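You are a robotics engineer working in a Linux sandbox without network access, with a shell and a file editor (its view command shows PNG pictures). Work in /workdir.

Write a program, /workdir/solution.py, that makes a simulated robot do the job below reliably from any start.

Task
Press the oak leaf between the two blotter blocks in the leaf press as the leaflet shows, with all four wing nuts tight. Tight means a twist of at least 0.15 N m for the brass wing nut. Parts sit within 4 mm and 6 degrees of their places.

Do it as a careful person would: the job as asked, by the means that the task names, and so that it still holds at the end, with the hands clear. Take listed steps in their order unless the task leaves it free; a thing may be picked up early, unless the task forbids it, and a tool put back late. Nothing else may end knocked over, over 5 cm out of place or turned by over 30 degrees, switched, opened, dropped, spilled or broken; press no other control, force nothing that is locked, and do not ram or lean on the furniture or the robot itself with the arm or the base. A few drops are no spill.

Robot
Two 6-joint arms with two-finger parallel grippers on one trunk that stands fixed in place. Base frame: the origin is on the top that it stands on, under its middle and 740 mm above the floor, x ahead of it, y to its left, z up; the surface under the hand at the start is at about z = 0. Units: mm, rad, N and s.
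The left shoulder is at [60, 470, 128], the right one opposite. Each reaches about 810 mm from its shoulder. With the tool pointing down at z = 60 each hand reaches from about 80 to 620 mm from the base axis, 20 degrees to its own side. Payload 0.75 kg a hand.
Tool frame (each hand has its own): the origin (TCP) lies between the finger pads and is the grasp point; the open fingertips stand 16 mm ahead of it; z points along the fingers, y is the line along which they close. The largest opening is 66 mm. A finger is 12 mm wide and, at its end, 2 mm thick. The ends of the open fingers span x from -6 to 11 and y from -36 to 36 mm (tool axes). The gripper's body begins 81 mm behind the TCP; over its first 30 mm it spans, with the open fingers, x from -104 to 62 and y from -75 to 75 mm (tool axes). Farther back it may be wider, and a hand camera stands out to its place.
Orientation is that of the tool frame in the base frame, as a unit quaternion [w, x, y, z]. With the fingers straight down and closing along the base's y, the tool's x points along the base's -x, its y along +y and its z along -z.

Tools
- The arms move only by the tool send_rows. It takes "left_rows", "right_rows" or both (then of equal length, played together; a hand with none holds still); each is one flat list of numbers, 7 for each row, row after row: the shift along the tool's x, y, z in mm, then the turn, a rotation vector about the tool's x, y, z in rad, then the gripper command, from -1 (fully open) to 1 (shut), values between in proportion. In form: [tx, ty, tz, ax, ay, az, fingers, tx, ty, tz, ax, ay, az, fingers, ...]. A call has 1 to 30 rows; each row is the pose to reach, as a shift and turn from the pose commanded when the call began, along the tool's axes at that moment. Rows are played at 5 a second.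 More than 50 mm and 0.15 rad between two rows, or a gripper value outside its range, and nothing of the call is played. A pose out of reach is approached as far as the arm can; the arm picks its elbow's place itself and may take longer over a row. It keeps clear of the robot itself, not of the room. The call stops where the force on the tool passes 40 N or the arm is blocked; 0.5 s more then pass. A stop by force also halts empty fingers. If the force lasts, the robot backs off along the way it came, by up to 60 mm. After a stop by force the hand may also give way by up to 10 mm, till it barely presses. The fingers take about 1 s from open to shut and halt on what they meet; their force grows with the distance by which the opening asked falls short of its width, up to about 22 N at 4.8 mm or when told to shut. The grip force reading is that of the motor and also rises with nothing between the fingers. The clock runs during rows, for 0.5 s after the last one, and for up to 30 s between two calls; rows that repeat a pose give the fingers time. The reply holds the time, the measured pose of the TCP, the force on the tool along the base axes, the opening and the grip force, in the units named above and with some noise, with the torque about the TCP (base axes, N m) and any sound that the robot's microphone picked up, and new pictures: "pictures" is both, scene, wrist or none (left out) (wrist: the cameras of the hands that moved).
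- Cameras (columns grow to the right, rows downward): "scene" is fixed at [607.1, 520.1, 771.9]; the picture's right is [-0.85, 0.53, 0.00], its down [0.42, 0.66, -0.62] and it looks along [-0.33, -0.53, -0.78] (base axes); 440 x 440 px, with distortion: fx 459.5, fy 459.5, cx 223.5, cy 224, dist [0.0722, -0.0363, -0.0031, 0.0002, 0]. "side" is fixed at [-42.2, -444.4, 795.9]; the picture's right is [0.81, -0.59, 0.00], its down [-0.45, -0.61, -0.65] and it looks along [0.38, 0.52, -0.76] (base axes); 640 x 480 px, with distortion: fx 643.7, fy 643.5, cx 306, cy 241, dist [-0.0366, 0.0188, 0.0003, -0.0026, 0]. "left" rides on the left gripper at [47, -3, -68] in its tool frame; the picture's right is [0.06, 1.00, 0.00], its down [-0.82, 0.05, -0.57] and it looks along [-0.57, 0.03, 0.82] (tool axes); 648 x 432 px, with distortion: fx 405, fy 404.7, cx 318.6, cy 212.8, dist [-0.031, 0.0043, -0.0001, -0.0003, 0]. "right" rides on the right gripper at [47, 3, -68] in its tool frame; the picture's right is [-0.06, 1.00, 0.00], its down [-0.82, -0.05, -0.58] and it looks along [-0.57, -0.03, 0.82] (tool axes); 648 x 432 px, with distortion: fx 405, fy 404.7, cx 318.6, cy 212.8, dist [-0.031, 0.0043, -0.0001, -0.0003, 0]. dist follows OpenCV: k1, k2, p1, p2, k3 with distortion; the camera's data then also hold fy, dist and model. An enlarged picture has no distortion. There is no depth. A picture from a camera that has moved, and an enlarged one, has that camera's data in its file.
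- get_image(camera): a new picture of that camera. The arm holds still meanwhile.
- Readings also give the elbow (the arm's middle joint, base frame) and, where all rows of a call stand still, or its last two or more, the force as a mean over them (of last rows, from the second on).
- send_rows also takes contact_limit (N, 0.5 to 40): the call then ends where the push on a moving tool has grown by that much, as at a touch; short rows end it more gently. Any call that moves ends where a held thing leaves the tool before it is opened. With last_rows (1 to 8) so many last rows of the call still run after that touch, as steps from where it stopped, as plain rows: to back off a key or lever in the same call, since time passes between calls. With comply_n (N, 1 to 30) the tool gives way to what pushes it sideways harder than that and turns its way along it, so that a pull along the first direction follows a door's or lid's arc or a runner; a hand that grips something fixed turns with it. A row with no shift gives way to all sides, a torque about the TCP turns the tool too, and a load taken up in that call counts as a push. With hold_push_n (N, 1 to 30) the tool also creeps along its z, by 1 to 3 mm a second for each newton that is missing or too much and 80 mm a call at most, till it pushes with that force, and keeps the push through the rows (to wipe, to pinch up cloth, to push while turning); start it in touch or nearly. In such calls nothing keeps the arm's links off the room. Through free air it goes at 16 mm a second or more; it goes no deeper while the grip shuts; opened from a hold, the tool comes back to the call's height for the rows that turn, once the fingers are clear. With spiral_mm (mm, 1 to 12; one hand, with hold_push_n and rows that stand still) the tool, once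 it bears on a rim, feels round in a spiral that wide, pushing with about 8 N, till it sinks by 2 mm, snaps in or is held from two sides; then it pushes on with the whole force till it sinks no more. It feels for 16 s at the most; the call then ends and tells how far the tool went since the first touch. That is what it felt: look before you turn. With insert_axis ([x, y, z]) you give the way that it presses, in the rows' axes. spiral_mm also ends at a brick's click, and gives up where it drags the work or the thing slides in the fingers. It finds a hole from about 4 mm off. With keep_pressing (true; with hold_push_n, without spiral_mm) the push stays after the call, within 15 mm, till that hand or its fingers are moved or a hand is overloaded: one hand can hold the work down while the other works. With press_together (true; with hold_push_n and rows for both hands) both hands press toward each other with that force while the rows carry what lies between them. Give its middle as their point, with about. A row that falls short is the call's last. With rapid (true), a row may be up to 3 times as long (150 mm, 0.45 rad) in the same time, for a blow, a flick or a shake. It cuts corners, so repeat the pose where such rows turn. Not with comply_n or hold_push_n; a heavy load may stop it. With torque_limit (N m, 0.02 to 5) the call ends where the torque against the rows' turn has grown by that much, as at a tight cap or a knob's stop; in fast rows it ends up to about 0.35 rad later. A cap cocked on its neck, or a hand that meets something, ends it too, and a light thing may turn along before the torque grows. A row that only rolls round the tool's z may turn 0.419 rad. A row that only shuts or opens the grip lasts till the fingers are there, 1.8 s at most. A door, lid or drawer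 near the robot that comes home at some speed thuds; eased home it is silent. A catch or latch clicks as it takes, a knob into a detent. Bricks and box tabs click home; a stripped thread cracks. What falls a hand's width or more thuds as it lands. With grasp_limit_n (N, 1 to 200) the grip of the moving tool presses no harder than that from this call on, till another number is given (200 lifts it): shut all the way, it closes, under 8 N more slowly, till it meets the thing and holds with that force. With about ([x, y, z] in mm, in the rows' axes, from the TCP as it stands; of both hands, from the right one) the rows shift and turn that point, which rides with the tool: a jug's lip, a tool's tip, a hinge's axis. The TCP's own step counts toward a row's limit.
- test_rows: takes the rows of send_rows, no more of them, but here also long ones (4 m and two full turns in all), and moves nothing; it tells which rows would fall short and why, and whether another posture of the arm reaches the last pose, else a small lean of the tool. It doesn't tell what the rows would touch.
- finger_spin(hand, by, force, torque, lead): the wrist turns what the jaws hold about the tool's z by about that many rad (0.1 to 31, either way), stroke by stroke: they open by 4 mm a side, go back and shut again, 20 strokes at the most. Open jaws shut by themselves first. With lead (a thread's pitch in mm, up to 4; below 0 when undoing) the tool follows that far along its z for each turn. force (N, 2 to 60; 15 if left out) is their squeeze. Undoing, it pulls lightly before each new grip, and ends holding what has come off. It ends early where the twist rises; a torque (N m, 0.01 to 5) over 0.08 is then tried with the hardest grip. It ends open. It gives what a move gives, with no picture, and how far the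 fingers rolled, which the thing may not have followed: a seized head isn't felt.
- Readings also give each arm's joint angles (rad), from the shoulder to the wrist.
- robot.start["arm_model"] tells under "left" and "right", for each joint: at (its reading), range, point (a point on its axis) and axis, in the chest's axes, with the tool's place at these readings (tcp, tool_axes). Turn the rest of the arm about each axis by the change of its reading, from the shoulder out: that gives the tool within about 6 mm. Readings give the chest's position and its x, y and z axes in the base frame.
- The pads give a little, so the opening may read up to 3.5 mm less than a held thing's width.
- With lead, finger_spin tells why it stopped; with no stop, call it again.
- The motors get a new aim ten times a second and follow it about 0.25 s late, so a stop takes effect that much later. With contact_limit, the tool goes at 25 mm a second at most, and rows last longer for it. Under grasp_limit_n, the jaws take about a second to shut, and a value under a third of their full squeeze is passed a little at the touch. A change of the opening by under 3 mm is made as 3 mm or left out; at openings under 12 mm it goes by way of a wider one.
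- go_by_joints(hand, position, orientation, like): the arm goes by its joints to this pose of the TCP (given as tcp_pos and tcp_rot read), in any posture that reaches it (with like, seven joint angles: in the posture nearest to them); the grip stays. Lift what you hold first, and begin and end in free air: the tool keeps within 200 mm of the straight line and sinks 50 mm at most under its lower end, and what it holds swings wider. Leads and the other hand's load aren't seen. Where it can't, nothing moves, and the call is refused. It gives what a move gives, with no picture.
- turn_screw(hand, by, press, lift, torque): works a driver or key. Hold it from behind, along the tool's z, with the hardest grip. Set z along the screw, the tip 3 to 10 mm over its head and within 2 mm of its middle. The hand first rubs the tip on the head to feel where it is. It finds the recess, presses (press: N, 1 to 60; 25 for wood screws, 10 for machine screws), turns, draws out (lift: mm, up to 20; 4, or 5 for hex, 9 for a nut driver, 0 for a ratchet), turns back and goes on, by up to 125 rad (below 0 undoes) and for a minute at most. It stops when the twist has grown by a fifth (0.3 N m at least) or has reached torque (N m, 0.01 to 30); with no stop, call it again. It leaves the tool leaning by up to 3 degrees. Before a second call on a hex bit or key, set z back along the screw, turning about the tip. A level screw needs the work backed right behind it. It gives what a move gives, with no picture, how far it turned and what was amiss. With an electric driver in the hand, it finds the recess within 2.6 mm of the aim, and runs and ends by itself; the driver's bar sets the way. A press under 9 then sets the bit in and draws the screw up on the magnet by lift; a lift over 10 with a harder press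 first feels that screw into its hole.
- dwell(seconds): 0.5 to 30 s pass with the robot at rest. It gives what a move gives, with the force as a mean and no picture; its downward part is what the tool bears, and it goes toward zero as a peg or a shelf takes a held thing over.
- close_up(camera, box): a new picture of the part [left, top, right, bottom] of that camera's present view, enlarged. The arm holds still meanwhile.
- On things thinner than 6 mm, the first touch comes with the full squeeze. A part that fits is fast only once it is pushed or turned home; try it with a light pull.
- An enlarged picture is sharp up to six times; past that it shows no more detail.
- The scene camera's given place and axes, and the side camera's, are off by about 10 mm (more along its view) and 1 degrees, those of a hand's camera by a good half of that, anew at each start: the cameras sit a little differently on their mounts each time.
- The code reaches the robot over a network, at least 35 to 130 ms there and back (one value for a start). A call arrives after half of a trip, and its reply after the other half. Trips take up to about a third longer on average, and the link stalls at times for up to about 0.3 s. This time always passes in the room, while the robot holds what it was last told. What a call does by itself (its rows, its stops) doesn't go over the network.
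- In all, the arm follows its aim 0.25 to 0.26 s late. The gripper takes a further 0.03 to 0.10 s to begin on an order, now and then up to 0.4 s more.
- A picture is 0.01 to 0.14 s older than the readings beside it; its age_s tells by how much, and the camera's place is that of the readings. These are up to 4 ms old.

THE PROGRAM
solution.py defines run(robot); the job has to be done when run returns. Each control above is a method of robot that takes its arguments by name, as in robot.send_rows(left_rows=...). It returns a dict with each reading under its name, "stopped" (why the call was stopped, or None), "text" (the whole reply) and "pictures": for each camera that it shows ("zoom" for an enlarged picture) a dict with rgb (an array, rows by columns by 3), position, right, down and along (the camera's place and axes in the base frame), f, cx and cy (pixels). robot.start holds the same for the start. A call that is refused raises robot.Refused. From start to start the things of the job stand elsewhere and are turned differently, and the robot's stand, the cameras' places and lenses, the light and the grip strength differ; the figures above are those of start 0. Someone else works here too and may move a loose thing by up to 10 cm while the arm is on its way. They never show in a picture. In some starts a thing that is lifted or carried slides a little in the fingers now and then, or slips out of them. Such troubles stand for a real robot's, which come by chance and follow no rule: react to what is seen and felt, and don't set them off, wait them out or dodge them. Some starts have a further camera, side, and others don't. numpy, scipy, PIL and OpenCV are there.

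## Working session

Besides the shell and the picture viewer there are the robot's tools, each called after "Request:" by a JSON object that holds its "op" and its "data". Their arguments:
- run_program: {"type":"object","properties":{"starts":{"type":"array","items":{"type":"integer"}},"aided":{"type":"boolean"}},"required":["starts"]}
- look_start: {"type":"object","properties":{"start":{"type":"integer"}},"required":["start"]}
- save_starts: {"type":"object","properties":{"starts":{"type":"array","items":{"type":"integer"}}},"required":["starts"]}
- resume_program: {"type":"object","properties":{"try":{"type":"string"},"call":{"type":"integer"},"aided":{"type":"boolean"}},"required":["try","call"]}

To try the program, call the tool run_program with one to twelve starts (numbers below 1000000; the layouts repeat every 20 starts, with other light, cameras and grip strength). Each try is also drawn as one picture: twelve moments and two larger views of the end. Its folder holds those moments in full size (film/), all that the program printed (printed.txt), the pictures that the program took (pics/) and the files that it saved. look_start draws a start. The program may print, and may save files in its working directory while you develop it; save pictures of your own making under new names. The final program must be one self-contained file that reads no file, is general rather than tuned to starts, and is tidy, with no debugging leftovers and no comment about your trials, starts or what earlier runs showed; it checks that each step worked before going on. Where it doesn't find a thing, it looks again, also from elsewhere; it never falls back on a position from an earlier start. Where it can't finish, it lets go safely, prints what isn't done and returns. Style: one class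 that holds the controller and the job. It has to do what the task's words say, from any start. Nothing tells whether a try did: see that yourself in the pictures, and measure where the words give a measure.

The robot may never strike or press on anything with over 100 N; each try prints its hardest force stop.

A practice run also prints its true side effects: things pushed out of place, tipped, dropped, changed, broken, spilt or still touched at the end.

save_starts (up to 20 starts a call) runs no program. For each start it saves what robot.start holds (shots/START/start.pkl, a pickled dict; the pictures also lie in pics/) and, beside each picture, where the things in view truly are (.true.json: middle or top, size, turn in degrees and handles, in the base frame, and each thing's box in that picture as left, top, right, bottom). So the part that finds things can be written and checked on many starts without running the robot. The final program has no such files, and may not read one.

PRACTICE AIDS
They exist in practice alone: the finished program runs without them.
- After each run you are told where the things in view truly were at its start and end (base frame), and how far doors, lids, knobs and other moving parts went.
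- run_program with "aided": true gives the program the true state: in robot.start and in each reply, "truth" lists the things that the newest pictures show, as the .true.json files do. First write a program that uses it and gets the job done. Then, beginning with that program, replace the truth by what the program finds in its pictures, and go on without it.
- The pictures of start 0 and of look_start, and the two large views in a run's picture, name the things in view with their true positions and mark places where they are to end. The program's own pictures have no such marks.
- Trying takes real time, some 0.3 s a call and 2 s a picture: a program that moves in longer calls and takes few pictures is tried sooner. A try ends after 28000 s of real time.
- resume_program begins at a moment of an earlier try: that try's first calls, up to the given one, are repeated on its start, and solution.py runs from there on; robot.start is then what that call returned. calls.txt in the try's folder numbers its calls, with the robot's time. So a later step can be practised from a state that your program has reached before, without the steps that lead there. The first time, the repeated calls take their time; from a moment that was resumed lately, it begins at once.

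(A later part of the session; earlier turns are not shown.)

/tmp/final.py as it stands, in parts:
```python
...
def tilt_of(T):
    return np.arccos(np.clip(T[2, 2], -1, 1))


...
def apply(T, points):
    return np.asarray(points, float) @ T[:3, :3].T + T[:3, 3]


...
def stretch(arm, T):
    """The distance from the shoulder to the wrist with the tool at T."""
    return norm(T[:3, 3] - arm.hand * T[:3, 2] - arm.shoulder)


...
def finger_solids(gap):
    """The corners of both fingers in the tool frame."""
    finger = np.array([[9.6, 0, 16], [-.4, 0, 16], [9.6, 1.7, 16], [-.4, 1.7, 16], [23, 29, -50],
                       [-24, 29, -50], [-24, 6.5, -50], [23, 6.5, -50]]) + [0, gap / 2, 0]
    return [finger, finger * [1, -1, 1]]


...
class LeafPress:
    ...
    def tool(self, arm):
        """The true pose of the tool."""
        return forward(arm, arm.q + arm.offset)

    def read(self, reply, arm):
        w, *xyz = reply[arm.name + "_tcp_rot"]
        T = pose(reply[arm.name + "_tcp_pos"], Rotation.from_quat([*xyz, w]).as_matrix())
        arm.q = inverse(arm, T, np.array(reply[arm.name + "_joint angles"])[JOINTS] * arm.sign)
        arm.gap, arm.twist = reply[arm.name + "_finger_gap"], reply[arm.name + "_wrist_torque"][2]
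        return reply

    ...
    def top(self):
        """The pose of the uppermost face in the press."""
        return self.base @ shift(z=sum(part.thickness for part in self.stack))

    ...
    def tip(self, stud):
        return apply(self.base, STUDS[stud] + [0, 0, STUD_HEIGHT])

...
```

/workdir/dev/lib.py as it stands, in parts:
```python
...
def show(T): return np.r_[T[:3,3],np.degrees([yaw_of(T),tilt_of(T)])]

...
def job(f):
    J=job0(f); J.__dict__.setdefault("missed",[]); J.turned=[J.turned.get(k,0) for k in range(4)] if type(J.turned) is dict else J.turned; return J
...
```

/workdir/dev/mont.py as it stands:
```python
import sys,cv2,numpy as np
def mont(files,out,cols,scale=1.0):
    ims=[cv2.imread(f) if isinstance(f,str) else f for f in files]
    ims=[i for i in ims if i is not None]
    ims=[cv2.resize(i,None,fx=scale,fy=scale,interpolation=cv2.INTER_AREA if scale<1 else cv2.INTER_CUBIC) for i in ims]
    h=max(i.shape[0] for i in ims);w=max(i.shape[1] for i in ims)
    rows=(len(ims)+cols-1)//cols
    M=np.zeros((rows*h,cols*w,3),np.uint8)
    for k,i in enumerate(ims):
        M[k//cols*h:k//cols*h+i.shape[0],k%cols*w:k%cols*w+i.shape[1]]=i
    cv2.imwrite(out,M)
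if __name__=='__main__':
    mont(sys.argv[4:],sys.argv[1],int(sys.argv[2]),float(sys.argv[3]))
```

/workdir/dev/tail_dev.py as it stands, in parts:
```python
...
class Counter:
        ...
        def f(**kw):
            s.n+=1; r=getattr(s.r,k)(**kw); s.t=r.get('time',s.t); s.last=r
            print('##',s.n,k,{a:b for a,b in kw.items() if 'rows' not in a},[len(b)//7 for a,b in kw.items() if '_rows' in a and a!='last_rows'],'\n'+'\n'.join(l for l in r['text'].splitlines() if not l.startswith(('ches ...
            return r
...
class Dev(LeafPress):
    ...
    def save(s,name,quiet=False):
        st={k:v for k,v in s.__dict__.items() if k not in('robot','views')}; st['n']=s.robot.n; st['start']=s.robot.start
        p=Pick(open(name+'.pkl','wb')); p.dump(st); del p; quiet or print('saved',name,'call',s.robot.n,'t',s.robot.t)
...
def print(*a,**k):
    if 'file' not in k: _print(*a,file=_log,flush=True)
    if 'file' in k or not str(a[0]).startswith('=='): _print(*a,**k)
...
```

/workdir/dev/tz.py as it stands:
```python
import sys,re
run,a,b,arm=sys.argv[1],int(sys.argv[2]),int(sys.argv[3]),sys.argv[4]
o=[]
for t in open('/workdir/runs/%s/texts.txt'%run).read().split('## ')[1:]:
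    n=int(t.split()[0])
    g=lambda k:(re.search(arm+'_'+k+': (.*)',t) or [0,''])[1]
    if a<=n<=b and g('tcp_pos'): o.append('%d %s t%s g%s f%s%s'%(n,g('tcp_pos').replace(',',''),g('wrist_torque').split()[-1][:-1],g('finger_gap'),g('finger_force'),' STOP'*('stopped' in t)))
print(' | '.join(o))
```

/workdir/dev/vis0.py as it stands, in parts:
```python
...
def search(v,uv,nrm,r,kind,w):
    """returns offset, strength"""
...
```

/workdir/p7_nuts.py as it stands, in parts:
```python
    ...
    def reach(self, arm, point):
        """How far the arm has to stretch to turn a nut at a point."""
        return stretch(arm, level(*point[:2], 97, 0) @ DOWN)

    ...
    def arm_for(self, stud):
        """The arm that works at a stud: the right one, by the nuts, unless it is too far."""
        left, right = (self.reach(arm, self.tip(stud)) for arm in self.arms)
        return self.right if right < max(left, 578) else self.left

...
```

```bash
cd /workdir && python3 dev/tz.py 066_start140 1296 1345 left; sed -n 383,392p runs/066_start140/log.txt; ls runs/066_start140/v13[0-4]*.jpg
```

```text
1296 [387.6 20.7 111.7] t0.01 g47.2 f0.1 | 1298 [388.6 21.3 109.3] t0.03 g47.2 f0.1 | 1299 [389.0 21.0 89.6] t0.01 g47.2 f0.1 | 1300 [389.0 21.1 89.6] t0.02 g47.2 f0.0 | 1301 [389.1 21.0 89.7] t0.0 g47.2 f0.1 | 1302 [389.1 22.3 91.1] t-0.05 g47.2 f0.1 | 1303 [389.2 22.1 91.0] t-0.03 g47.2 f0.1 | 1305 [388.5 20.7 91.0] t-0.04 g47.2 f0.1 | 1306 [389.3 21.2 95.5] t-0.01 g47.2 f0.0 | 1307 [389.4 21.1 95.9] t-0.03 g47.2 f0.1 | 1308 [388.9 22.0 94.1] t-0.03 g47.2 f0.1 | 1309 [388.9 22.0 93.9] t0.02 g47.2 f0.0 | 1310 [389.0 21.7 93.7] t0.01 g20.0 f0.0 | 1311 [388.5 21.9 93.7] t0.02 g20.0 f0.1 | 1312 [388.7 21.7 95.0] t0.0 g20.0 f0.1 | 1313 [387.9 21.5 93.2] t-0.01 g20.0 f0.1 | 1314 [388.1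 22.0 92.4] t0.05 g20.4 f0.1 | 1315 [387.3 21.0 91.6] t0.02 g20.4 f0.2 | 1316 [385.6 20.4 92.3] t0.01 g20.4 f0.1 | 1317 [384.2 19.7 91.3] t0.17 g20.8 f1.1 | 1318 [383.0 19.8 91.3] t0.04 g20.4 f0.1 | 1319 [382.5 18.8 92.7] t0.02 g20.4 f1.0 | 1320 [381.8 18.4 92.7] t0.05 g20.4 f0.9 | 1321 [381.3 18.0 92.7] t0.05 g20.4 f0.6 | 1322 [381.0 17.6 92.5] t-0.01 g20.8 f1.3 | 1323 [380.5 16.9 92.0] t0.04 g20.8 f0.7 | 1324 [380.0 16.6 92.0] t0.04 g20.8 f1.1 | 1325 [379.4 16.2 92.1] t0.08 g20.8 f1.6 | 1326 [378.5 15.7 92.0] t0.04 g20.8 f1.5 | 1327 [377.8 15.1 92.0] t0.11 g20.8 f2.0 | 1328 [376.9 14.8 91.9] t0.09 g20.8 f2.1 | 1329 [376.3 14.3 92.0] t0.06 g21.2 f2.5 | 1330 [375.3 15.0 91.9] t0.06 g20.8 f1.5 | 1331 [375.8 16.2 89.1] t0.07 g20.8 f1.7 | 1332 [375.6 16.2 89.3] t0.04 g21.2 f2.0 | 1333 [375.9 16.6 89.4] t0.08 g20.8 f2.4 | 1334 [376.0 16.9 89.6] t0.07 g20.8 f1.4 | 1335 [379.7 19.3 89.4] t-0.02 g20.8 f1.9 | 1336 [379.4 17.7 92.2] t0.01 g47.2 f0.1 | 1338 [378.7 17.0 91.2] t0.05 g47.2 f0.2 | 1339 [377.3 16.5 93.0] t-0.01 g51.2 f0.0 | 1340 [378.5 16.6 91.4] t-0.01 g57.2 f0.4 | 1341 [379.7 15.9 110.6] t-0.02 g57.2 f0.0 | 1342 [379.9 14.9 120.2] t-0.02 g57.2 f0.0 | 1343 [380.3 14.6 145.9] t-0.01 g57.2 f0.1 | 1344 [276.5 340.1 197.7] t-0.01 g57.2 f0.0 | 1345 [275.9 340.4 197.6] t0.01 g57.2 f0.0
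== tighten [] call 1293 t 1659 real 1806 cpu 92
  see 0.79 [ 0.84  1.64 -0.23  0.36 -0.05 -0.89] high -0.78 turned 38.23
  see 0.83 [-0.28 -0.08  0.21  0.19 -0.5   0.11] high -0.58 turned 38.23
  centre [ 0.27 -0.64  2.51  0.48  0.19 -0.36]
  twists 25 [0.04, 0.04, 0.08, 0.04, 0.11, 0.09, 0.06, 0.06, 0.07, 0.04, 0.08, 0.07] 20.8
  turn 1.64 20.8 False 0.07
  not seen 0.22 [  5.96  10.17  -0.21   0.07  -0.62 -82.55]
Trying again: a wing nut is not where it was
 find press 0.85 137 [305.11 -22.54  30.    -0.62   0.  ]
== tighten [] call 1347 t 1720 real 1877 cpu 94
runs/066_start140/v1304.jpg
runs/066_start140/v1337.jpg
runs/066_start140/v1347.jpg
```

```bash
cd /workdir && cat dev/dr.sh; ls runs | tail -32 | tr '\n' ' '; sh dev/dr.sh $(ls runs | grep ^065) | cut -c1-1500
```

```text
for f in "$@"; do echo $f; grep -h -A1 "DRIFT" runs/$f/log.txt | grep -v "^--" | awk '/DRIFT/{d=$0;next}{print $2,$3,d}' | sed 's/DRIFT \[[^]]*\] [-0-9.]*//; s/z[0-9]*//g' | python3 -c "
import sys,re
p=None
for l in sys.stdin:
    v=[tuple(round(float(x)) for x in m) for m in re.findall(r'\(([-\d.]+) ([-\d.]+)\|',l)]
    if p is None or len(v)!=len(p) or any(abs(a-b)>=1 for u,w in zip(v,p) for a,b in zip(u,w)): print(' ',l.split('(')[0].strip()[:12].ljust(12),*['%d,%d'%u for u in v],end=' |'); p=v
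print()
"; done
063_start77 063_start80 063_start86 063_start95 064_start100 064_start101 064_start102 064_start103 064_start104 064_start105 064_start106 064_start107 064_start108 064_start109 064_start110 064_start111 065_start100 065_start104 065_start116 065_start120 066_start112 066_start113 066_start114 066_start115 066_start117 066_start118 066_start119 066_start124 066_start126 066_start128 066_start131 066_start140 065_start100
  survey []    |  add_part ['l -1,0 |  add_part ['u -1,0 4,0 |  add_part ['t -1,0 4,0 0,0 |  find_nuts [] -1,0 4,0 0,0 0,0 |  find_nuts [] 0,0 4,0 0,-1 0,-1 |  run_down [1] 0,0 4,0 0,0 0,0 |  add_nut []   0,0 4,0 0,-1 0,-1 |  run_down [0] 0,0 4,0 -1,0 0,-1 |  tighten []   0,0 4,0 -1,-1 0,-1 |  tighten []   0,0 4,0 0,-1 0,-1 |  tighten []   0,0 4,0 0,0 0,-1 |  tighten []   0,-1 4,0 0,-1 0,-2 |  tighten []   0,0 4,0 0,-1 0,-2 |  tighten []   0,0 4,0 -1,-1 0,-1 |  tighten []   0,0 4,0 0,-1 0,-1 |  tighten []   0,0 4,0 -1,0 0,-1 |  tighten []   0,0 4,0 -1,-1 0,-1 |  tighten []   1,0 4,0 0,-1 0,-1 |  tighten []   0,0 4,0 -1,0 0,-1 |  tighten []   0,-1 4,0 -1,-1 0,-2 |  tighten []   0,0 4,0 -1,-1 0,-1 |  tighten []   0,0 4,0 -1,0 0,-1 |  tighten []   0,0 4,0 -1,-1 0,-1 |  tighten []   0,0 3,0 -1,-1 0,-1 |  tighten []   0,0 3,0 -1,-1 -1,-1 |  tighten []   1,0 4,0 0,-1 0,-1 |  tighten []   0,0 4,0 -1,0 0,-1 |  tighten []   1,0 4,0 0,0 0,-1 |  tighten []   1,0 4,1 0,0 0,-1 |  tighten []   0,0 4,0 -1,-1 0,-1 |
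065_start104
  survey []    |  add_part ['l 0,0 |  add_part ['u 0,0 -4,0 |  add_part ['t 0,0 -4,0 -1,0 |  find_nuts [] 0,0 -4,1 0,1 0,1 |  run_down [1] 0,0 -4,0 -1,0 0,0 |  add_nut []   0,0 -4,1 -1,2 0,1 |  add_nut []   0,0 -4,0 -1,2 0,1 |  add_nut []   0,1 -3,0 0,1 1,2 |  run_down [0] -1,0 -4,1 -1,0 0,0 |  tighten []   0,0 -4,0 -1,0 0,0 |  tighten []   0,0 -4,0 0,0 1,0 |  tighten []   0,0 -4,1 -1,0 0,0 |  tighten []   0,0 -4,1 -1,0 0,1 |  tighten []   0,1 -4,1 -1,0 0,1 |  tighten []   -1,0 -4,1 -2,1 0,1 |  tighten []   -1,0 -4,0 -2,1 -1,0 |  tighten []   0,0 -4,1 -1,0 0,1 |  tighten []   -1,0 -4,1 -1,0 0,1 |  tighten []   -1,0 -4,1 -2,1 0,1 |  tighten []   -1,0 -4,1 -1,0 0,1 |
065_start116
  survey []    |  add_part ['l -1,0 |  add_part ['u -1,0 -5,0 |  add_part ['t -1,0 -5,0 -1,0 |  find_nuts [] -1,0 -5,0 0,0 1,-1 |  add_nut []   -1,0 -5,0 0,0 1,0 |  run_down [2] -1,0 -4,0 0,0 1,-1 |  add_nut []   0,0 -4,0 0,0 2,0 |  run_down [1] -1,0 -5,-1 -2,-1 0,-1 |  add_nut []   -1,1 -5,0 -1,0 0,0 |  run_down [0] -1,1 -6,0 -2,1 0,1 |  add_nut []   -1,1 -5,0 -2,0 0,0 |  add_nut []   -1,1 -5,0 -1,0 0,0 |  run_down [3] -1,1 -4,0 0,0 1,0 |  tighten []   -1,2 -5,1 -1,1 1,2 |  tighten []   -1,1 -5,0 -1,0 0,1 |  tighten []   -1,1 -5,0 -1,0 1,1 |  tighten []   -1,1 -5,0 -1,1 1,1 |  tighten []   -1,1 -5,0 -1,0 1,1 |  tighten []   -1,1 -4,0 0,1 1,1 |  tighten []   -1,1 -5,0 -1,1 1,1 |  tighten []   -1,1 -5,0 -1,0 1,1 |  tighten []   -1,2 -5,1 -1,1 1,1 |  tighten []   -1,1 -5,1 -1,1 1,1 |
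065_start120
  survey []    |  add_part ['l -1,0 |  add_part ['u -1,0 4,0 |  add_part ['t -1,0 4,0 -1,0 |  find_nuts [] -1,0 4,0 -1,0 -1,0 |  run_down [3] -1,0 5,-1 -1,0 0,0 |  run_down [1] 0,0 5,-1 0,0 0,0 |  add_nut []   0,1 5,-1 0,1 0,0 |  find_nuts [] -1,0 4,0 -2,0 -1,0 |  run_down [0] -1,0 5,-2 -1,-1 0,-1 |  add_nut []   -1,0 4,-2 -2,-1 -1,-2 |  run_down [2] -1,0 5,-1 -1,0 0,-1 |  tighten []   -1,0 5,-2 -1,-1 0,-2 |  tighten []   -1,0 4,0 -1,0 -1,-1 |  tighten []   -1,0 5,-1 -1,0 0,-1 |  tighten []   -1,0 4,0 -1,0 -1,-1 |  tighten []   -1,0 4,-2 -2,-1 -1,-2 |  tighten []   -1,0 4,-2 -2,-1 -1,-1 |  tighten []   -2,0 4,0 -2,-1 -1,-1 |  tighten []   -1,0 5,-1 -1,0 0,-1 |  tighten []   -1,0 5,-1 -1,-1 0,-1 |  tighten []   -1,0 5,-2 -1,-1 0,-1 |  tighten []   -1,0 5,-1 -1,0 0,-1 |
```

```bash
cd /workdir && cat dev/lib.py; ls runs/066_start140 | grep -v -E "^v|^c[0-9]" ; sed -n 1,75p runs/066_start140/log.txt | cut -c1-170
```

```text
import sys,pickle,json,glob,os; sys.path.insert(0,'/workdir/dev')
from mont import mont
exec(compile(''.join(open(f).read() for f in sorted(glob.glob('/workdir/p[0-9]_*.py'))),'/workdir/solution.py','exec'))
np.set_printoptions(precision=2,suppress=True,linewidth=180)
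def quat(q): return Rotation.from_quat([q[1],q[2],q[3],q[0]]).as_matrix()
def draw(v,items,info=None,scale=1):
    im=cv2.resize(v.rgb[:,:,::-1].copy(),None,fx=scale,fy=scale,interpolation=cv2.INTER_CUBIC)
    for (T,model),col in zip(items,[(255,0,0),(0,0,255),(0,160,0),(255,0,255)]*9):
      for E,*_ in model(apply(inv(T),v.T[:3,3])):
        if len(E):
            for u in project(v,apply(T,E[:,:3])).clip(-999,9999): cv2.circle(im,tuple(np.round(((u+.5)*scale-.5)*16).astype(int)),12,col,-1,cv2.LINE_AA,4)
    if info: cv2.putText(im,info,(5,20),0,.6,(0,0,255),2)
    return im
def load(f):
    d=np.load(f); rgb=d['rgb']
    log=np.log(cv2.GaussianBlur(rgb.astype(np.float32),(0,0),.7)+10)
    return SimpleNamespace(K=d['K'],T=d['T'],rgb=rgb,free=d['free'].copy(),tool=d['tool'],q=d['q'],tones=np.dstack([log.mean(2),log[...,0]-log[...,1],log[...,1]-log[...,2]]))
class Unpick(pickle.Unpickler):
    def persistent_load(s,n): return globals()[n]
def state(f): return Unpick(open('/workdir/runs/'+f+'.pkl','rb')).load()
def show(T): return np.r_[T[:3,3],np.degrees([yaw_of(T),tilt_of(T)])]

def LOG(*a): print(*a,flush=True)

def job(f):
    J=job0(f); J.__dict__.setdefault("missed",[]); J.turned=[J.turned.get(k,0) for k in range(4)] if type(J.turned) is dict else J.turned; return J
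def job0(f):
    J=LeafPress.__new__(LeafPress); J.__dict__.update(state(f)); return J
calls.txt
film
film.png
log.txt
pics
printed.txt
solution.py
texts.txt
== survey [] call 0 t 0 real 0 cpu 1
misfit 0.5458352218689879 11 [328.15   7.3   29.86  13.17   0.  ]
== take_stock [] call 34 t 87 real 108 cpu 18
  level ['1.00 129 0.035']
lower blotter [262.23 279.37  29.46  89.33   0.  ]
  level ['0.91 146 0.004']
leaf [352.7  278.63  22.14 -90.58   0.  ]
  level []
  slanted []
  level ['0.99 59 0.026']
  level ['1.00 94 0.014']
upper blotter [442.99 278.17  30.78  89.26   0.  ]
  level ['0.91 189 0.023']
top plate [ 277.54 -195.2    34.98   89.69    0.  ]
== draw_near [] call 50 t 127 real 178 cpu 29
pull [-38. -12.   0.] 2 right 609.890712929362
 short [-5.49  1.13  0.  ]
 short [-1.99  2.13  0.  ]
 find press 0.99 275 [299.65 -18.39  29.87   5.53   0.  ]
== add_part ['lower blotter'] call 67 t 152 real 204 cpu 30
  level ['1.00 94 0.003']
lower blotter [263.67 279.4   30.23  89.37   0.  ]
 refit 1.0 59 [ 1.02  0.48 -0.54 -0.29  0.22 -0.15]
 at [ 0.04  0.16 -0.7 ]
 gap 55.2 56
 held lower blotter 1.0 [-0.08 -0.48  0.59 -0.04  0.28 -0.13] 55.2
 aside 1.0 23 [ 1.72 -1.53 -0.09]
 held lower blotter 1.0 [-0.19  0.05  0.01 -0.2  -0.03  0.  ] 55.2
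 press 0.93 63 [-1.4   0.4  -1.86  0.04]
 put [ 0.39  0.19  0.4  -0.14  0.01 -0.  ]
 press 0.97 122 [ 0.29 -0.25  0.28  0.03]
 check 1.0 [ 0.59  0.06  0.11 -0.15]
== add_part ['leaf'] call 92 t 189 real 243 cpu 32
  level ['0.94 151 0.001']
leaf [353.4  278.59  22.89 -90.65   0.  ]
 refit 0.88 89 [-1.45 -0.07  1.47 -0.05  0.25 -0.03]
 at [-0.47 -0.11 -0.84]
 gap 51.2 52
 held leaf 0.68 [-0.74 -0.05  0.48  0.51  0.77  0.42] 51.2
 aside 1.0 14 [ 0.94 -0.65  0.69]
 held leaf 0.66 [-0.05 -0.05  0.3  -0.13  0.4   0.1 ] 51.2
 press 0.94 88 [ 1.77  0.04 -0.56 -0.05]
 put [-0.13 -0.1   1.17 -0.14  0.55  0.02]
 press 0.95 118 [-0.08 -0.29  0.68 -0.  ]
 check 0.94 [ 0.79  0.15  0.81 -0.47]
== add_part ['upper blotter'] call 124 t 232 real 295 cpu 35
  level ['1.00 94 0.015']
upper blotter [442.57 278.02  30.56  89.43   0.  ]
 refit 1.0 59 [ 0.43 -0.76 -0.17 -0.11  0.31  0.01]
 at [ 0.02  0.49 -0.06]
 gap 55.6 56
 held upper blotter 0.94 [ 0.24 -0.65  0.65  0.02  0.18  0.26] 55.6
 aside 1.0 5 [-0.41  0.   -0.3 ]
 held upper blotter 0.97 [-0.17  0.05 -0.02 -0.24  0.   -0.  ] 55.6
 press 0.95 72 [-2.07  0.5  -0.81  0.01]
 put [ 0.04 -0.15 -0.91 -0.05 -0.31  0.07]
 press 0.97 128 [ 0.62 -0.03  0.85 -0.  ]
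 check 1.0 [ 0.77 -0.08  0.03 -0.06]
== add_part ['top plate'] call 150 t 269 real 331 cpu 38
 find press 0.97 159 [299.62 -18.42  30.2    5.55   0.  ]
  level ['0.96 213 0.007']
top plate [ 277.94 -195.73   34.33   89.36    0.  ]
 press 0.97 126 [-0.16  0.03 -1.22  0.06]
 refit 0.78 113 [-0.56  0.3  -0.26  0.02 -0.34  0.  ]
 at [ 0.18  0.46 -0.43]
 gap 31.2 31
 held top plate 0.87 [-0.06  0.24 -0.37 -0.05 -0.46 -0.07] 31.2
 hover [-0.14 -0.08 -7.82 -0.31 -0.17 -0.13]
 sunk [ 0.18 -0.06 12.2   1.23  1.16 -0.13]
 in [-0.94 -0.68  9.39 -1.22  1.17  0.15]
 seat [ 0.2   0.32  1.6  -0.36  0.09  0.16]
 plate 0.75 [ 1.33 -0.24  1.3   0.89 -0.12  0.18]
== find_nuts [] call 186 t 326 real 384 cpu 41
  nut? 0.87 0.93 [ 453.29 -157.16   18.89   89.12    2.44]
  nut? 0.92 0.89 [ 452.44 -237.56   18.74   89.37    1.18]
```

```bash
cd /workdir && ls runs/066_start140/film runs/066_start140/pics | head -40; ls runs/066_start140/*.jpg | wc -l; sed -n 75,293p runs/066_start140/log.txt | grep -E "^==|Trying|press|stand|stud|sits|sunk" | cut -c1-150
```

```text
runs/066_start140/film:
00_0s.png
01_63s.png
02_115s.png
03_200s.png
04_316s.png
05_441s.png
06_679s.png
07_880s.png
08_1086s.png
09_1339s.png
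10_1563s.png
11_1854s.png

runs/066_start140/pics:
000_left.json
000_left.png
000_right.json
000_right.png
000_scene.json
000_scene.png
000_side.json
000_side.png
003_left.json
003_left.png
006_right.json
006_right.png
010_left.json
010_left.png
015_right.json
015_right.png
019_right.json
019_right.png
022_right.json
022_right.png
024_right.json
024_right.png
027_right.json
027_right.png
033_left.json
174
== add_nut [] call 188 t 329 real 391 cpu 44
 press 0.72 67 [ 0.89  0.45  0.   -0.06]
 press 0.62 86 [-0.33 -0.09  0.    0.06]
 stud 3 0.82 [-0.23 -0.2   0.04]
 sunk [-0.63 -0.11  1.7  -0.27 -0.51  0.14]
 sits [-0.79 -0.15 -1.86] 1
 sits [-1.47  0.1  -3.11] 1
== run_down [3] call 224 t 383 real 449 cpu 47
== add_nut [] call 359 t 556 real 603 cpu 51
 press 0.61 32 [2.58 3.89 0.   0.53]
 press 0.61 22 [ 0.63 -1.25  0.    0.04]
 stud 1 0.93 [-0.97  1.23  0.03]
 sunk [ 2.12  0.13 -0.43  0.17 -0.17 -0.11]
 sits [1.3  1.12 0.68] 3
 press 0.62 34 [-3.27  1.31  0.   -0.26]
 press 0.65 24 [ 0.13 -0.37  0.    0.13]
 stud 1 0.85 [ 1.56 -0.67 -0.05]
 sunk [ 0.99 -0.02  2.06 -0.15 -0.29  0.03]
 sits [-0.64 -0.85 -1.83] 1
 sits [-2.46  1.94 -2.68] 1
== run_down [1] call 405 t 620 real 675 cpu 55
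== add_nut [] call 501 t 757 real 799 cpu 59
 press 0.57 20 [-0.23 -0.54  0.   -1.42]
 press 0.69 33 [ 0.07  0.21  0.   -0.02]
 stud 2 0.96 [ 0.88 -0.06 -0.09]
 sunk [ 0.84 -0.16  0.66 -0.16 -0.21  0.27]
 sits [-0.61 -0.23 -1.62] 1
 sits [-1.22  0.37 -2.83] 1
== run_down [2] call 537 t 808 real 850 cpu 62
== add_nut [] call 632 t 940 real 966 cpu 65
 stand [ 212.83  -24.25   74.   -175.22    0.  ] [212.62 -22.84  88.01 145.77 178.51] (array([ 1.25,  0.46,  1.39, -0.02,  1.31, -0.4 ]), np.float64(0
== add_nut [] call 655 t 973 real 1000 cpu 68
 press 0.79 31 [-0.21 -1.61  0.    0.04]
 press 0.67 29 [-0.35  0.32  0.   -0.19]
 stud 0 0.92 [ 0.51  1.34 -0.08]
 sunk [ 1.8  -0.58 -0.37  0.23  0.19  0.05]
 sits [ 0.7  -1.25  0.4 ] 2
 press 0.8 32 [ 1.21 -0.35  0.   -0.45]
 press 0.74 33 [ 0.27 -0.25  0.   -0.21]
 stud 0 0.68 [ 1.06  0.02 -0.02]
 sunk [-0.2  -0.43  2.37 -0.32 -0.55 -0.19]
 sits [-0.4   0.57 -1.94] 1
 sits [ 0.4   1.19 -2.43] 1
== run_down [0] call 708 t 1044 real 1077 cpu 74
```

```bash
cd /workdir && python3 - <<'E'
import cv2,numpy as np,glob
fs=sorted(glob.glob('runs/066_start140/film/*.png'))[4:]
im=cv2.imread(fs[0]); print(im.shape)
E
python3 dev/mont.py /tmp/m.png 4 1 runs/066_start140/film/0[4-9]*.png runs/066_start140/film/1*.png
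```

```text
(400, 640, 3)
```

View /workdir/runs/066_start140/film.png

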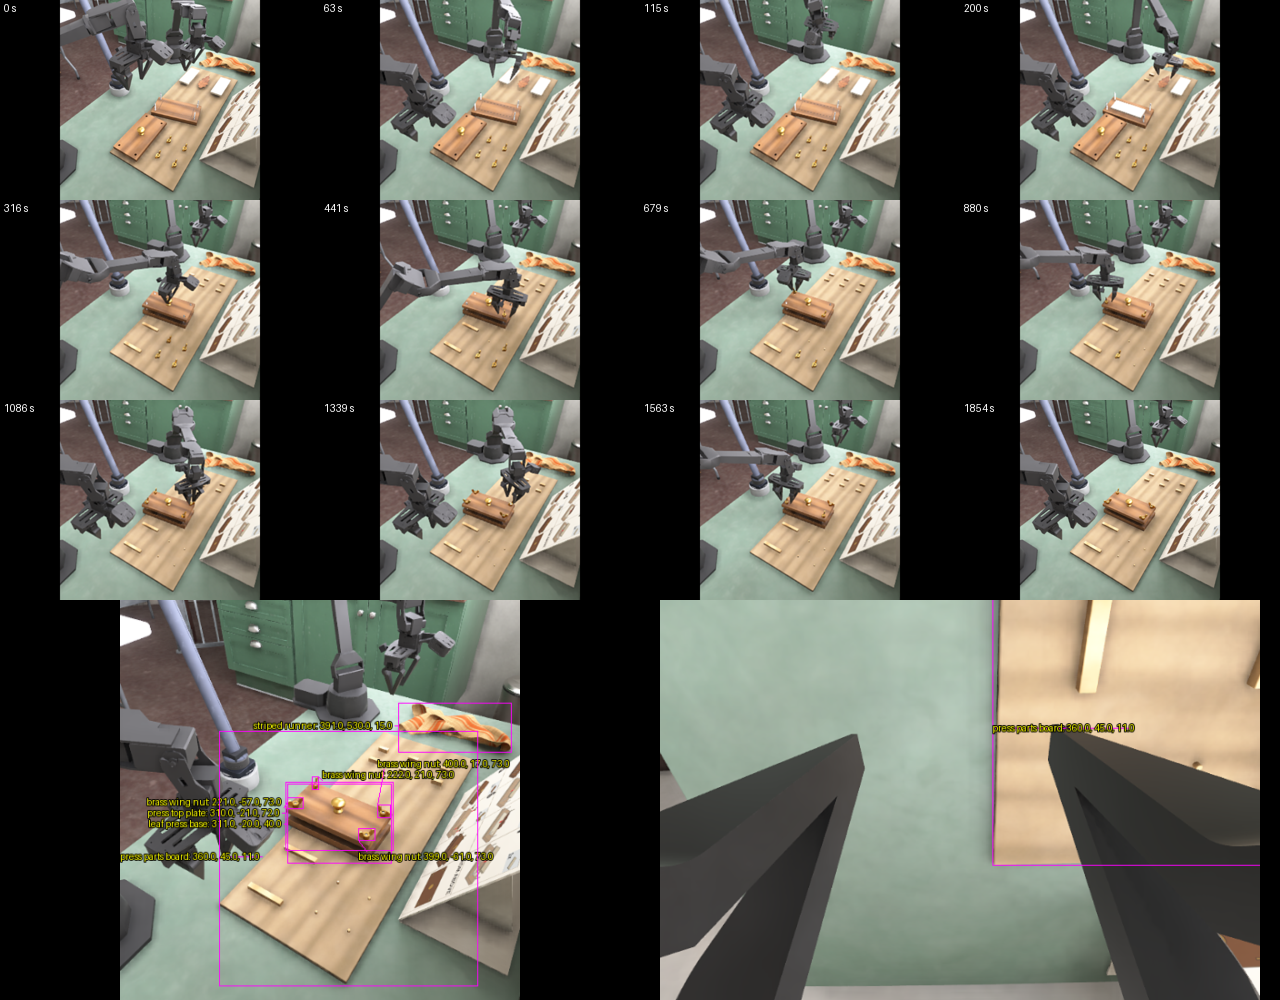

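```bash
cd /workdir && cat > dev/dz.py <<'E'
exec(open('/workdir/dev/lib.py').read())
import re
rows=[]
for run in sys.argv[1:]:
    L=open('runs/%s/log.txt'%run).read().split('== ')[1:]
    calls={}
    for t in open('runs/%s/texts.txt'%run).read().split('## ')[1:]: calls[int(t.split()[0])]=t
    starts=[int(re.search(r'call (\d+)',l)[1]) for l in L]+[10**6]
    for l,a,b in zip(L,starts,starts[1:]):
        if not l.startswith('tighten'): continue
        J=job('%s/c%d'%(run,a)); stud=J.rota[0]; arm=J.arm_for(stud)
        hs=re.findall(r'high ([-\d.]+)',l)
        if len(hs)<2: continue
        seq=[]
        for n in range(a+1,min(b,max(calls))+1):
            t=calls.get(n,'')
            if arm.name+'_tcp_pos' not in t: continue
            r={k:json.loads(v) for k,v in re.findall(r'^(%s_[\w ]+): ([-\[\d].*)$'%arm.name,t,re.M)}
            try: J.read(r,arm)
            except KeyError: continue
            if arm.gap<23: seq.append((J.tool(arm),arm.twist,'stopped' in t))
            elif seq: break
        if not seq: continue
        z=J.top()[2,3]+10+float(hs[1])+16.5
        P=np.array([s[0][:3,3] for s in seq])
        bad=('slipped' in l)+2*('not seen' in l)
        rows.append((P[0,2]-z,np.mean(P[:,2])-z,norm((P-P[0])[:,:2],axis=1).max(),max(s[1] for s in seq),any(s[2] for s in seq),bad,'centre' in l,J.reach(arm,J.tip(stud))))
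R=np.array(rows,float); np.save('/tmp/dz.npy',R)
for col in (0,1):
  for lo,hi in zip([-9,-3,-2,-1,0,1,2,3,4],[-3,-2,-1,0,1,2,3,4,9]):
    m=(R[:,col]>=lo)&(R[:,col]<hi)
    if m.any(): print(col,lo,hi,m.sum(),'drift %.1f max %.1f stop %.2f slip %.2f unseen %.2f centre %.2f reach %.0f'%(R[m,2].mean(),R[m,2].max(),R[m,4].mean(),np.mean(R[m,5]%2==1),np.mean(R[m,5]>=2),R[m,6].mean(),R[m,7].mean()))
E
python3 dev/dz.py $(ls runs | grep -E "^06[456]")
```

```text
0 -9 -3 18 drift 2.3 max 3.3 stop 0.50 slip 0.00 unseen 0.00 centre 1.00 reach 555
0 -3 -2 29 drift 2.1 max 3.3 stop 0.55 slip 0.00 unseen 0.00 centre 0.52 reach 533
0 -2 -1 91 drift 2.1 max 4.5 stop 0.52 slip 0.04 unseen 0.00 centre 0.16 reach 524
0 -1 0 136 drift 2.4 max 7.4 stop 0.31 slip 0.06 unseen 0.00 centre 0.12 reach 508
0 0 1 109 drift 2.4 max 5.6 stop 0.10 slip 0.03 unseen 0.00 centre 0.13 reach 502
0 1 2 41 drift 2.4 max 3.7 stop 0.22 slip 0.00 unseen 0.00 centre 0.15 reach 477
0 2 3 17 drift 2.7 max 4.2 stop 0.12 slip 0.00 unseen 0.00 centre 0.41 reach 506
0 3 4 7 drift 2.2 max 3.2 stop 0.14 slip 0.00 unseen 0.00 centre 0.71 reach 542
0 4 9 11 drift 4.1 max 15.1 stop 0.09 slip 0.00 unseen 0.09 centre 1.00 reach 541
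1 -9 -3 16 drift 2.4 max 3.3 stop 0.56 slip 0.00 unseen 0.00 centre 1.00 reach 553
1 -3 -2 24 drift 2.1 max 3.3 stop 0.75 slip 0.00 unseen 0.00 centre 0.54 reach 520
1 -2 -1 58 drift 2.0 max 3.4 stop 0.59 slip 0.10 unseen 0.00 centre 0.16 reach 529
1 -1 0 102 drift 2.2 max 6.8 stop 0.48 slip 0.05 unseen 0.00 centre 0.17 reach 503
1 0 1 125 drift 2.4 max 7.4 stop 0.12 slip 0.03 unseen 0.00 centre 0.16 reach 512
1 1 2 85 drift 2.5 max 5.6 stop 0.09 slip 0.00 unseen 0.00 centre 0.13 reach 496
1 2 3 26 drift 2.5 max 3.8 stop 0.12 slip 0.00 unseen 0.00 centre 0.27 reach 496
1 3 4 13 drift 3.5 max 15.1 stop 0.08 slip 0.00 unseen 0.08 centre 0.46 reach 549
1 4 9 10 drift 3.0 max 4.7 stop 0.10 slip 0.00 unseen 0.00 centre 0.90 reach 522
```

```bash
cd /workdir && grep -n "^==" runs/066_start112/log.txt | cut -c1-80; python3 dev/tz.py 066_start112 135 160 left; python3 - <<'E'
exec(open('/workdir/dev/lib.py').read())
J=job('066_start112/c125'); print(J.left.offset, J.base[:3,3], J.reach(J.left,J.base[:3,3]))
E
```

```text
1:== survey [] call 0 t 0 real 0 cpu 1
3:== take_stock [] call 32 t 85 real 115 cpu 18
17:== add_part ['lower blotter'] call 52 t 143 real 202 cpu 36
30:== add_part ['leaf'] call 89 t 192 real 254 cpu 38
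45:== add_part ['leaf'] call 125 t 248 real 311 cpu 42
54:== add_part ['leaf'] call 152 t 318 real 380 cpu 56
63:== add_part ['leaf'] call 182 t 390 real 455 cpu 69
72:== add_part ['leaf'] call 210 t 461 real 519 cpu 81
81:== add_part ['leaf'] call 237 t 520 real 568 cpu 93
90:== add_part ['leaf'] call 268 t 581 real 617 cpu 103
99:== add_part ['leaf'] call 295 t 639 real 662 cpu 114
135 [312.2 -86.1 56.4] t0.17 g54.0 f0.0 | 136 [314.4 -87.9 50.6] t0.24 g54.4 f1.5 | 137 [317.6 -85.6 52.1] t-0.12 g54.0 f0.1 | 138 [317.8 -85.5 52.3] t-0.11 g54.0 f0.0 | 139 [318.6 -85.3 53.1] t-0.03 g54.0 f0.0 | 140 [318.8 -85.2 53.3] t-0.05 g54.0 f0.1 | 141 [319.1 -86.0 53.5] t0.16 g54.0 f0.1 | 142 [320.3 -85.2 52.7] t0.11 g0.0 f0.0 | 143 [320.3 -85.1 52.6] t0.11 g0.0 f0.0 | 144 [320.3 -85.0 52.6] t0.1 g6.1 f0.1 | 145 [320.3 -85.0 52.6] t0.09 g11.9 f0.1 | 146 [312.0 -84.7 62.9] t-0.16 g11.9 f0.1 | 147 [311.7 -84.3 72.7] t-0.16 g11.9 f0.0 | 148 [311.8 -84.2 99.7] t-0.1 g11.9 f0.0 | 149 [282.0 253.4 183.6] t-0.07 g11.9 f0.1 | 150 [275.7 331.4 199.3] t0.0 g11.9 f0.0 | 151 [275.2 331.8 199.1] t0.02 g11.9 f0.1 | 153 [274.9 331.8 199.2] t0.0 g11.9 f0.0 | 154 [328.7 -78.8 258.4] t0.11 g11.9 f0.0 | 155 [328.7 -79.5 258.1] t0.05 g65.9 f0.1 | 157 [263.8 -1.6 224.6] t0.01 g65.9 f0.0 | 158 [249.0 14.8 217.3] t0.0 g65.9 f0.2 | 160 [256.4 -82.8 89.0] t0.14 g65.9 f0.0
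[ 0.   -0.01  0.    0.02  0.04 -0.  ] [320.73 -78.01  31.01] 629.897327360955
```

```bash
cd /workdir && sed -n 41,64p runs/066_start112/log.txt | cut -c1-160; cat > dev/tips.py <<'E'
exec(open('/workdir/dev/lib.py').read())
import re
run,c,a,b,name=sys.argv[1],sys.argv[2],int(sys.argv[3]),int(sys.argv[4]),sys.argv[5]
J=job(run+'/'+c); arm=getattr(J,name); print('base',show(J.base),'top',J.top()[2,3])
for t in open('runs/%s/texts.txt'%run).read().split('## ')[1:]:
    n=int(t.split()[0])
    if a<=n<=b and name+'_tcp_pos' in t:
        r={k:json.loads(v) for k,v in re.findall(r'^(%s_[\w ]+): ([-\[\d].*)$'%name,t,re.M)}
        J.read(r,arm); T=J.tool(arm); F=[apply(inv(J.base)@T,f[:2]) for f in finger_solids(arm.gap)]
        print(n,'lean %.0f'%(180-57.3*tilt_of(T)),'gap',arm.gap,*[f.ravel().round(1) for f in F],r[name+'_force'],'%.0f'%stretch(arm,T))
E
python3 dev/tips.py 066_start112 c125 134 143 left
```

```text
 press 0.98 115 [ 0.52 -0.09  0.41 -0.06]
 check 0.96 [ 1.51 -2.91 -0.6   0.25]
Trying again: the leaf does not sit in its place
 find press 0.98 238 [320.73 -78.01  31.01  -0.52   0.  ]
== add_part ['leaf'] call 125 t 248 real 311 cpu 42
  slanted ['0.93 300']
leaf [318.64 -75.28  40.92 179.46   0.  ]
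 rescue ['13.6 0 -2', '14.1 0 0', '15.5 0 -4', '21.1 0 24', '21.6 0 22', '21.7 0 44']
 refit 0.93 131 [-1.03 -0.35 -1.01 -0.11  0.02  0.08]
 at [ 4.4   1.03 -6.66]
 gap 0.0 43
Trying again: the fingers missed the leaf
 find press 0.97 236 [320.78 -77.91  30.97  -0.48   0.  ]
== add_part ['leaf'] call 152 t 318 real 380 cpu 56
  slanted ['0.96 308']
leaf [319.25 -73.83  40.32 179.37   0.  ]
 rescue ['21.9 0 44', '22.2 0 22', '22.4 0 -4', '23.4 0 37', '23.8 0 14', '23.9 0 42']
 refit 0.84 65 [-1.28 -0.3  -0.44 -0.24 -0.12  0.07]
 at [ 3.36  0.31 -3.22]
 gap 0.0 47
Trying again: the fingers missed the leaf
 find press 0.98 236 [320.75 -77.82  31.12  -0.42   0.  ]
== add_part ['leaf'] call 182 t 390 real 455 cpu 69
  slanted ['0.72 232']
base [320.73 -78.01  31.01  -0.52   0.  ] top 40.00575536001183
134 lean 30 gap 54.0 [ -5.2 -26.7  46.6 -13.9 -26.6  41.6] [ -5.   27.3  46.5 -13.6  27.4  41.5] [1.1, -4.1, 3.2] 578
135 lean 30 gap 54.0 [ 10.9 -25.1  19.7   2.2 -25.1  14.7] [10.8 28.9 19.6  2.1 28.9 14.6] [-0.8, 0.3, 3.3] 576
136 lean 31 gap 54.4 [ 13.1 -27.3  14.1   4.5 -27.2   9.1] [13.4 27.1 14.   4.8 27.2  8.9] [-0.5, -9.5, 12.2] 576
137 lean 32 gap 54.0 [ 16.5 -24.6  15.8   8.  -24.5  10.5] [16.7 29.4 16.2  8.1 29.5 11. ] [0.5, -0.1, -1.2] 576
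138 lean 32 gap 54.0 [ 16.7 -24.5  16.    8.2 -24.4  10.7] [16.8 29.5 16.4  8.3 29.6 11.2] [1.4, -0.5, -1.5] 576
139 lean 32 gap 54.0 [ 17.8 -24.2  17.    9.3 -24.2  11.7] [17.5 29.8 17.3  9.  29.8 12. ] [2.0, -8.7, 0.6] 576
140 lean 32 gap 54.0 [ 17.9 -24.1  17.2   9.5 -24.1  11.9] [17.7 29.9 17.5  9.2 29.9 12.2] [2.1, -7.6, -0.7] 576
141 lean 32 gap 54.0 [ 18.3 -24.9  17.5   9.8 -24.9  12.2] [18.1 29.1 17.6  9.6 29.1 12.2] [1.7, -8.2, 3.1] 576
142 lean 32 gap 0.0 [19.4  2.9 16.8 10.9  2.9 11.5] [19.4  2.9 16.8 10.9  2.9 11.5] [0.7, -6.3, 2.1] 576
143 lean 32 gap 0.0 [19.4  3.  16.7 10.9  3.  11.4] [19.4  3.  16.7 10.9  3.  11.4] [2.3, -8.1, 0.1] 575
```

```bash
cd /workdir && for r in $(ls runs | grep -E "^0(5[4-9]|6)"); do [ -f runs/$r/log.txt ] && awk -v r=$r '/^== /{p=($0 ~ /leaf/); if(p)n++} p&&/ gap /{g=$2} p&&/ put /{pu=$0} p&&/ check /{s=s" |"g" "substr(pu,6,19)" ->"substr($0,12)} END{if(n)print r,n,s}' runs/$r/log.txt; done | tr -s ' ' | cut -c1-210
```

```text
054_start44 1 |51.3 [ 0.34 -0.04 0.11 -> [ 0.3 0.11 1.04 -0.08]
054_start45 1 |51.4 [ 0.03 0.1 -0.65 -> [ 0.95 0.14 0.89 -0.12]
054_start47 1 |51.3 [ 0.32 0.39 1.49 ->[ 0.54 0.43 -0.04 -0.43]
054_start48 1 |51.4 [ 0.45 -0.1 -0.73 -> [-0.2 -0.16 -0.19 -0.09]
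054_start52 1 |51.5 [-0.14 -0.97 -0.51 -> [ 0.38 -0.96 -0.02 0.11]
054_start53 1 |51.1 [ 0.58 -0.24 1.13 -> [ 0.59 0.1 1.2 -0.31]
054_start56 1 |51.2 [ 0.25 -0.21 0.57 -> [ 0.35 -0.23 0.78 -0.01]
054_start57 1 |51.4 [0.03 0.28 2.61 0.1 -> [ 0.34 0.36 0.62 -0.23]
056_start44 1 |51.3 [-0.5 -0.21 -0.11 -> [-0.69 -0.16 1.13 0.11]
056_start47 1 |51.3 [-0.19 1.02 2.47 -> [-0.31 1.08 0.33 -0.05]
056_start48 1 |51.4 [ 0.04 -0.04 0.01 -> [-0.36 0.57 -0.4 -0.1 ]
056_start53 1 |51.1 [ 0.52 -0.29 -0.01 -> [ 0.49 -0.04 1.18 -0.01]
057_start60 4 |51.5 [-0.1 0.21 -0.26 -> [ 2.7 0.54 0.59 -0.46] |43.6 [-0.1 0.21 -0.26 ->[ 0.45 0.62 -0.3 0.2 ] |51.1 [ 0.05 0.23 -0.64 -> [-0.18 0.19 0.37 0.03]
057_start61 1 |51.1 [-0.18 -0.26 0.49 ->[ 0.14 -0.34 0.66 -0.58]
057_start62 1 |51.2 [-0.55 -0.2 0.81 -> [-0.17 0.01 -0.21 -0.16]
057_start63 1 |51.4 [ 0.17 -0.03 0.41 -> [ 0.32 -0.13 0.08 -0.32]
057_start66 1 |51.3 [-1.01 -0.23 0.25 -> [-0.17 0.22 0.44 -0.32]
057_start71 1 |51.3 [-0.34 0.16 -0.7 -> [-0.55 0.46 1.15 -0.51]
057_start74 1 |51.4 [ 0.09 -0.22 -0.84 -> [ 0.5 -0.4 0.74 -0.01]
057_start75 1 |51.5 [-0.08 0.37 -0.12 -> [ 0.08 0.71 0.09 -0.22]
063_start64 1 |51.3 [ 0.12 0.07 1.02 -> [ 1. 0.49 0.23 -0.37]
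063_start68 1 |51.4 [-0.77 0.11 0.02 -> [-0.66 0.04 0.71 -0.44]
063_start69 1 |51.3 [-0.34 0.29 0.25 -> [-0.55 -0.14 0.46 -0.13]
063_start76 1 |51.4 [-0.01 0.38 -0.8 -> [-0.29 0.53 1.36 -0.12]
063_start77 1 |51.3 [ 0.22 0.01 -0.38 -> [ 1.07 0.21 0.67 -0.17]
063_start80 1 |51.5 [ 0.23 1.32 1.49 -> [ 0.59 1.31 0.17 -0.25]
063_start86 1 |51.2 [ 0.03 -0.06 0.49 -> [0.35 0.17 0.83 0.01]
063_start95 1 |51.4 [-0.1 -0.23 0.55 -> [-0.22 -0.36 0.95 -0.35]
064_start100 1 |51.3 [ 0.2 0.37 0.51 -> [ 0.78 0.28 0.44 -0.12]
064_start101 1 |51.2 [-0.49 -0.23 1.26 -> [-0.54 0.61 2.62 -0.29]
064_start102 1 |51.3 [ 0.46 0.2 1.18 -> [ 0.56 0. 0.93 -0.04]
064_start103 1 |51.4 [0.25 0.44 0.65 0.2 -> [ 0.58 0.72 -0.18 0.03]
064_start104 1 |51.2 [-0.35 -0.14 -0.03 -> [ 0.22 -0.09 0.67 -0.3 ]
064_start105 1 |51.3 [-0.25 0.02 -0.61 -> [-0.03 0.08 0.72 -0.36]
064_start106 1 |51.3 [ 0.1 0. -0.68 -> [ 1.28 0.53 0.09 -0.33]
064_start107 1 |51.4 [-0.59 0.38 1.54 -> [-0.37 0.5 -0.21 -0.53]
064_start108 1 |51.4 [ 0.15 -0.09 1.43 -> [ 0.15 0.12 0.32 -0.25]
064_start109 1 |51.4 [-0.05 -0.04 -0.64 -> [ 0.04 0.24 0.64 -0.37]
064_start110 4 |51.4 [-0.16 0.16 -0.92 -> [-0.02 2.2 0.45 0.31] |44.2 [-0.16 0.16 -0.92 ->[ 0.59 -0.61 -0.03 0.08] |51.4 [ 0.03 -0.16 -0.73 -> [ 0.06 -0.45 0.38 -0.09]
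064_start111 1 |51.4 [-0.01 0.15 -0.03 -> [-0.12 0.28 0.61 -0.31]
065_start100 1 |51.3 [ 0.45 0.26 1.06 -> [ 0.65 0.18 0.38 -0.32]
065_start104 1 |51.5 [ 0.22 -0.12 1.84 -> [ 1.11 0.03 0.68 -0.34]
065_start116 1 |51.4 [ 0.11 -0.02 -0.12 -> [-0.21 0.27 1.3 0.07]
065_start120 1 |51.3 [-0.26 0.18 0.24 -> [0.03 0.31 0.62 0.08]
066_start112 8 |51.5 [-0.11 0.18 -0.01 -> [ 1.51 -2.91 -0.6 0.25]
066_start113 1 |51.5 [-0.29 0.15 -0.87 -> [-0.11 -0.22 0.69 -0.26]
066_start114 1 |51.2 [ 0.08 0.15 0.62 -> [ 0.02 -0.04 0.27 -0.07]
066_start115 1 |51.5 [ 0.31 0.12 -0.16 -> [ 0.4 -0.08 -0.37 -0.28]
066_start117 1 |51.4 [ 0.23 -0.31 -0.32 -> [ 0.46 -0.08 -0.19 -0.04]
066_start118 4 |51.2 [ 0.19 -0.35 0.36 -> [-5.95 0.17 -0.39 -1.86] |43.9 [ 0.19 -0.35 0.36 ->[ 0.29 -1.31 -0.1 -0.12] |51.4 [ 0.23 0.14 0.25 -> [ 0.61 0.4 0. -0.61]
066_start119 1 |51.3 [ 0.1 -0.52 -0.42 -> [ 0.61 -0.12 0.81 -0.37]
066_start124 1 |51.2 [-0.26 -0.23 -0.15 -> [ 0.06 -0.34 1.01 -0.13]
066_start126 1 |51.5 [ 0.53 -0.31 -0.14 -> [ 0.75 -0.44 1.33 -0.11]
066_start128 1 |51.3 [ 0.13 -0.48 1.16 -> [-0.03 -0.38 0.91 -0.13]
066_start131 1 |51.5 [-1.09 -1.54 1.74 -> [-0.58 -1.2 -0.4 -0.26]
066_start140 1 |51.2 [-0.13 -0.1 1.17 -> [ 0.79 0.15 0.81 -0.47]
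```

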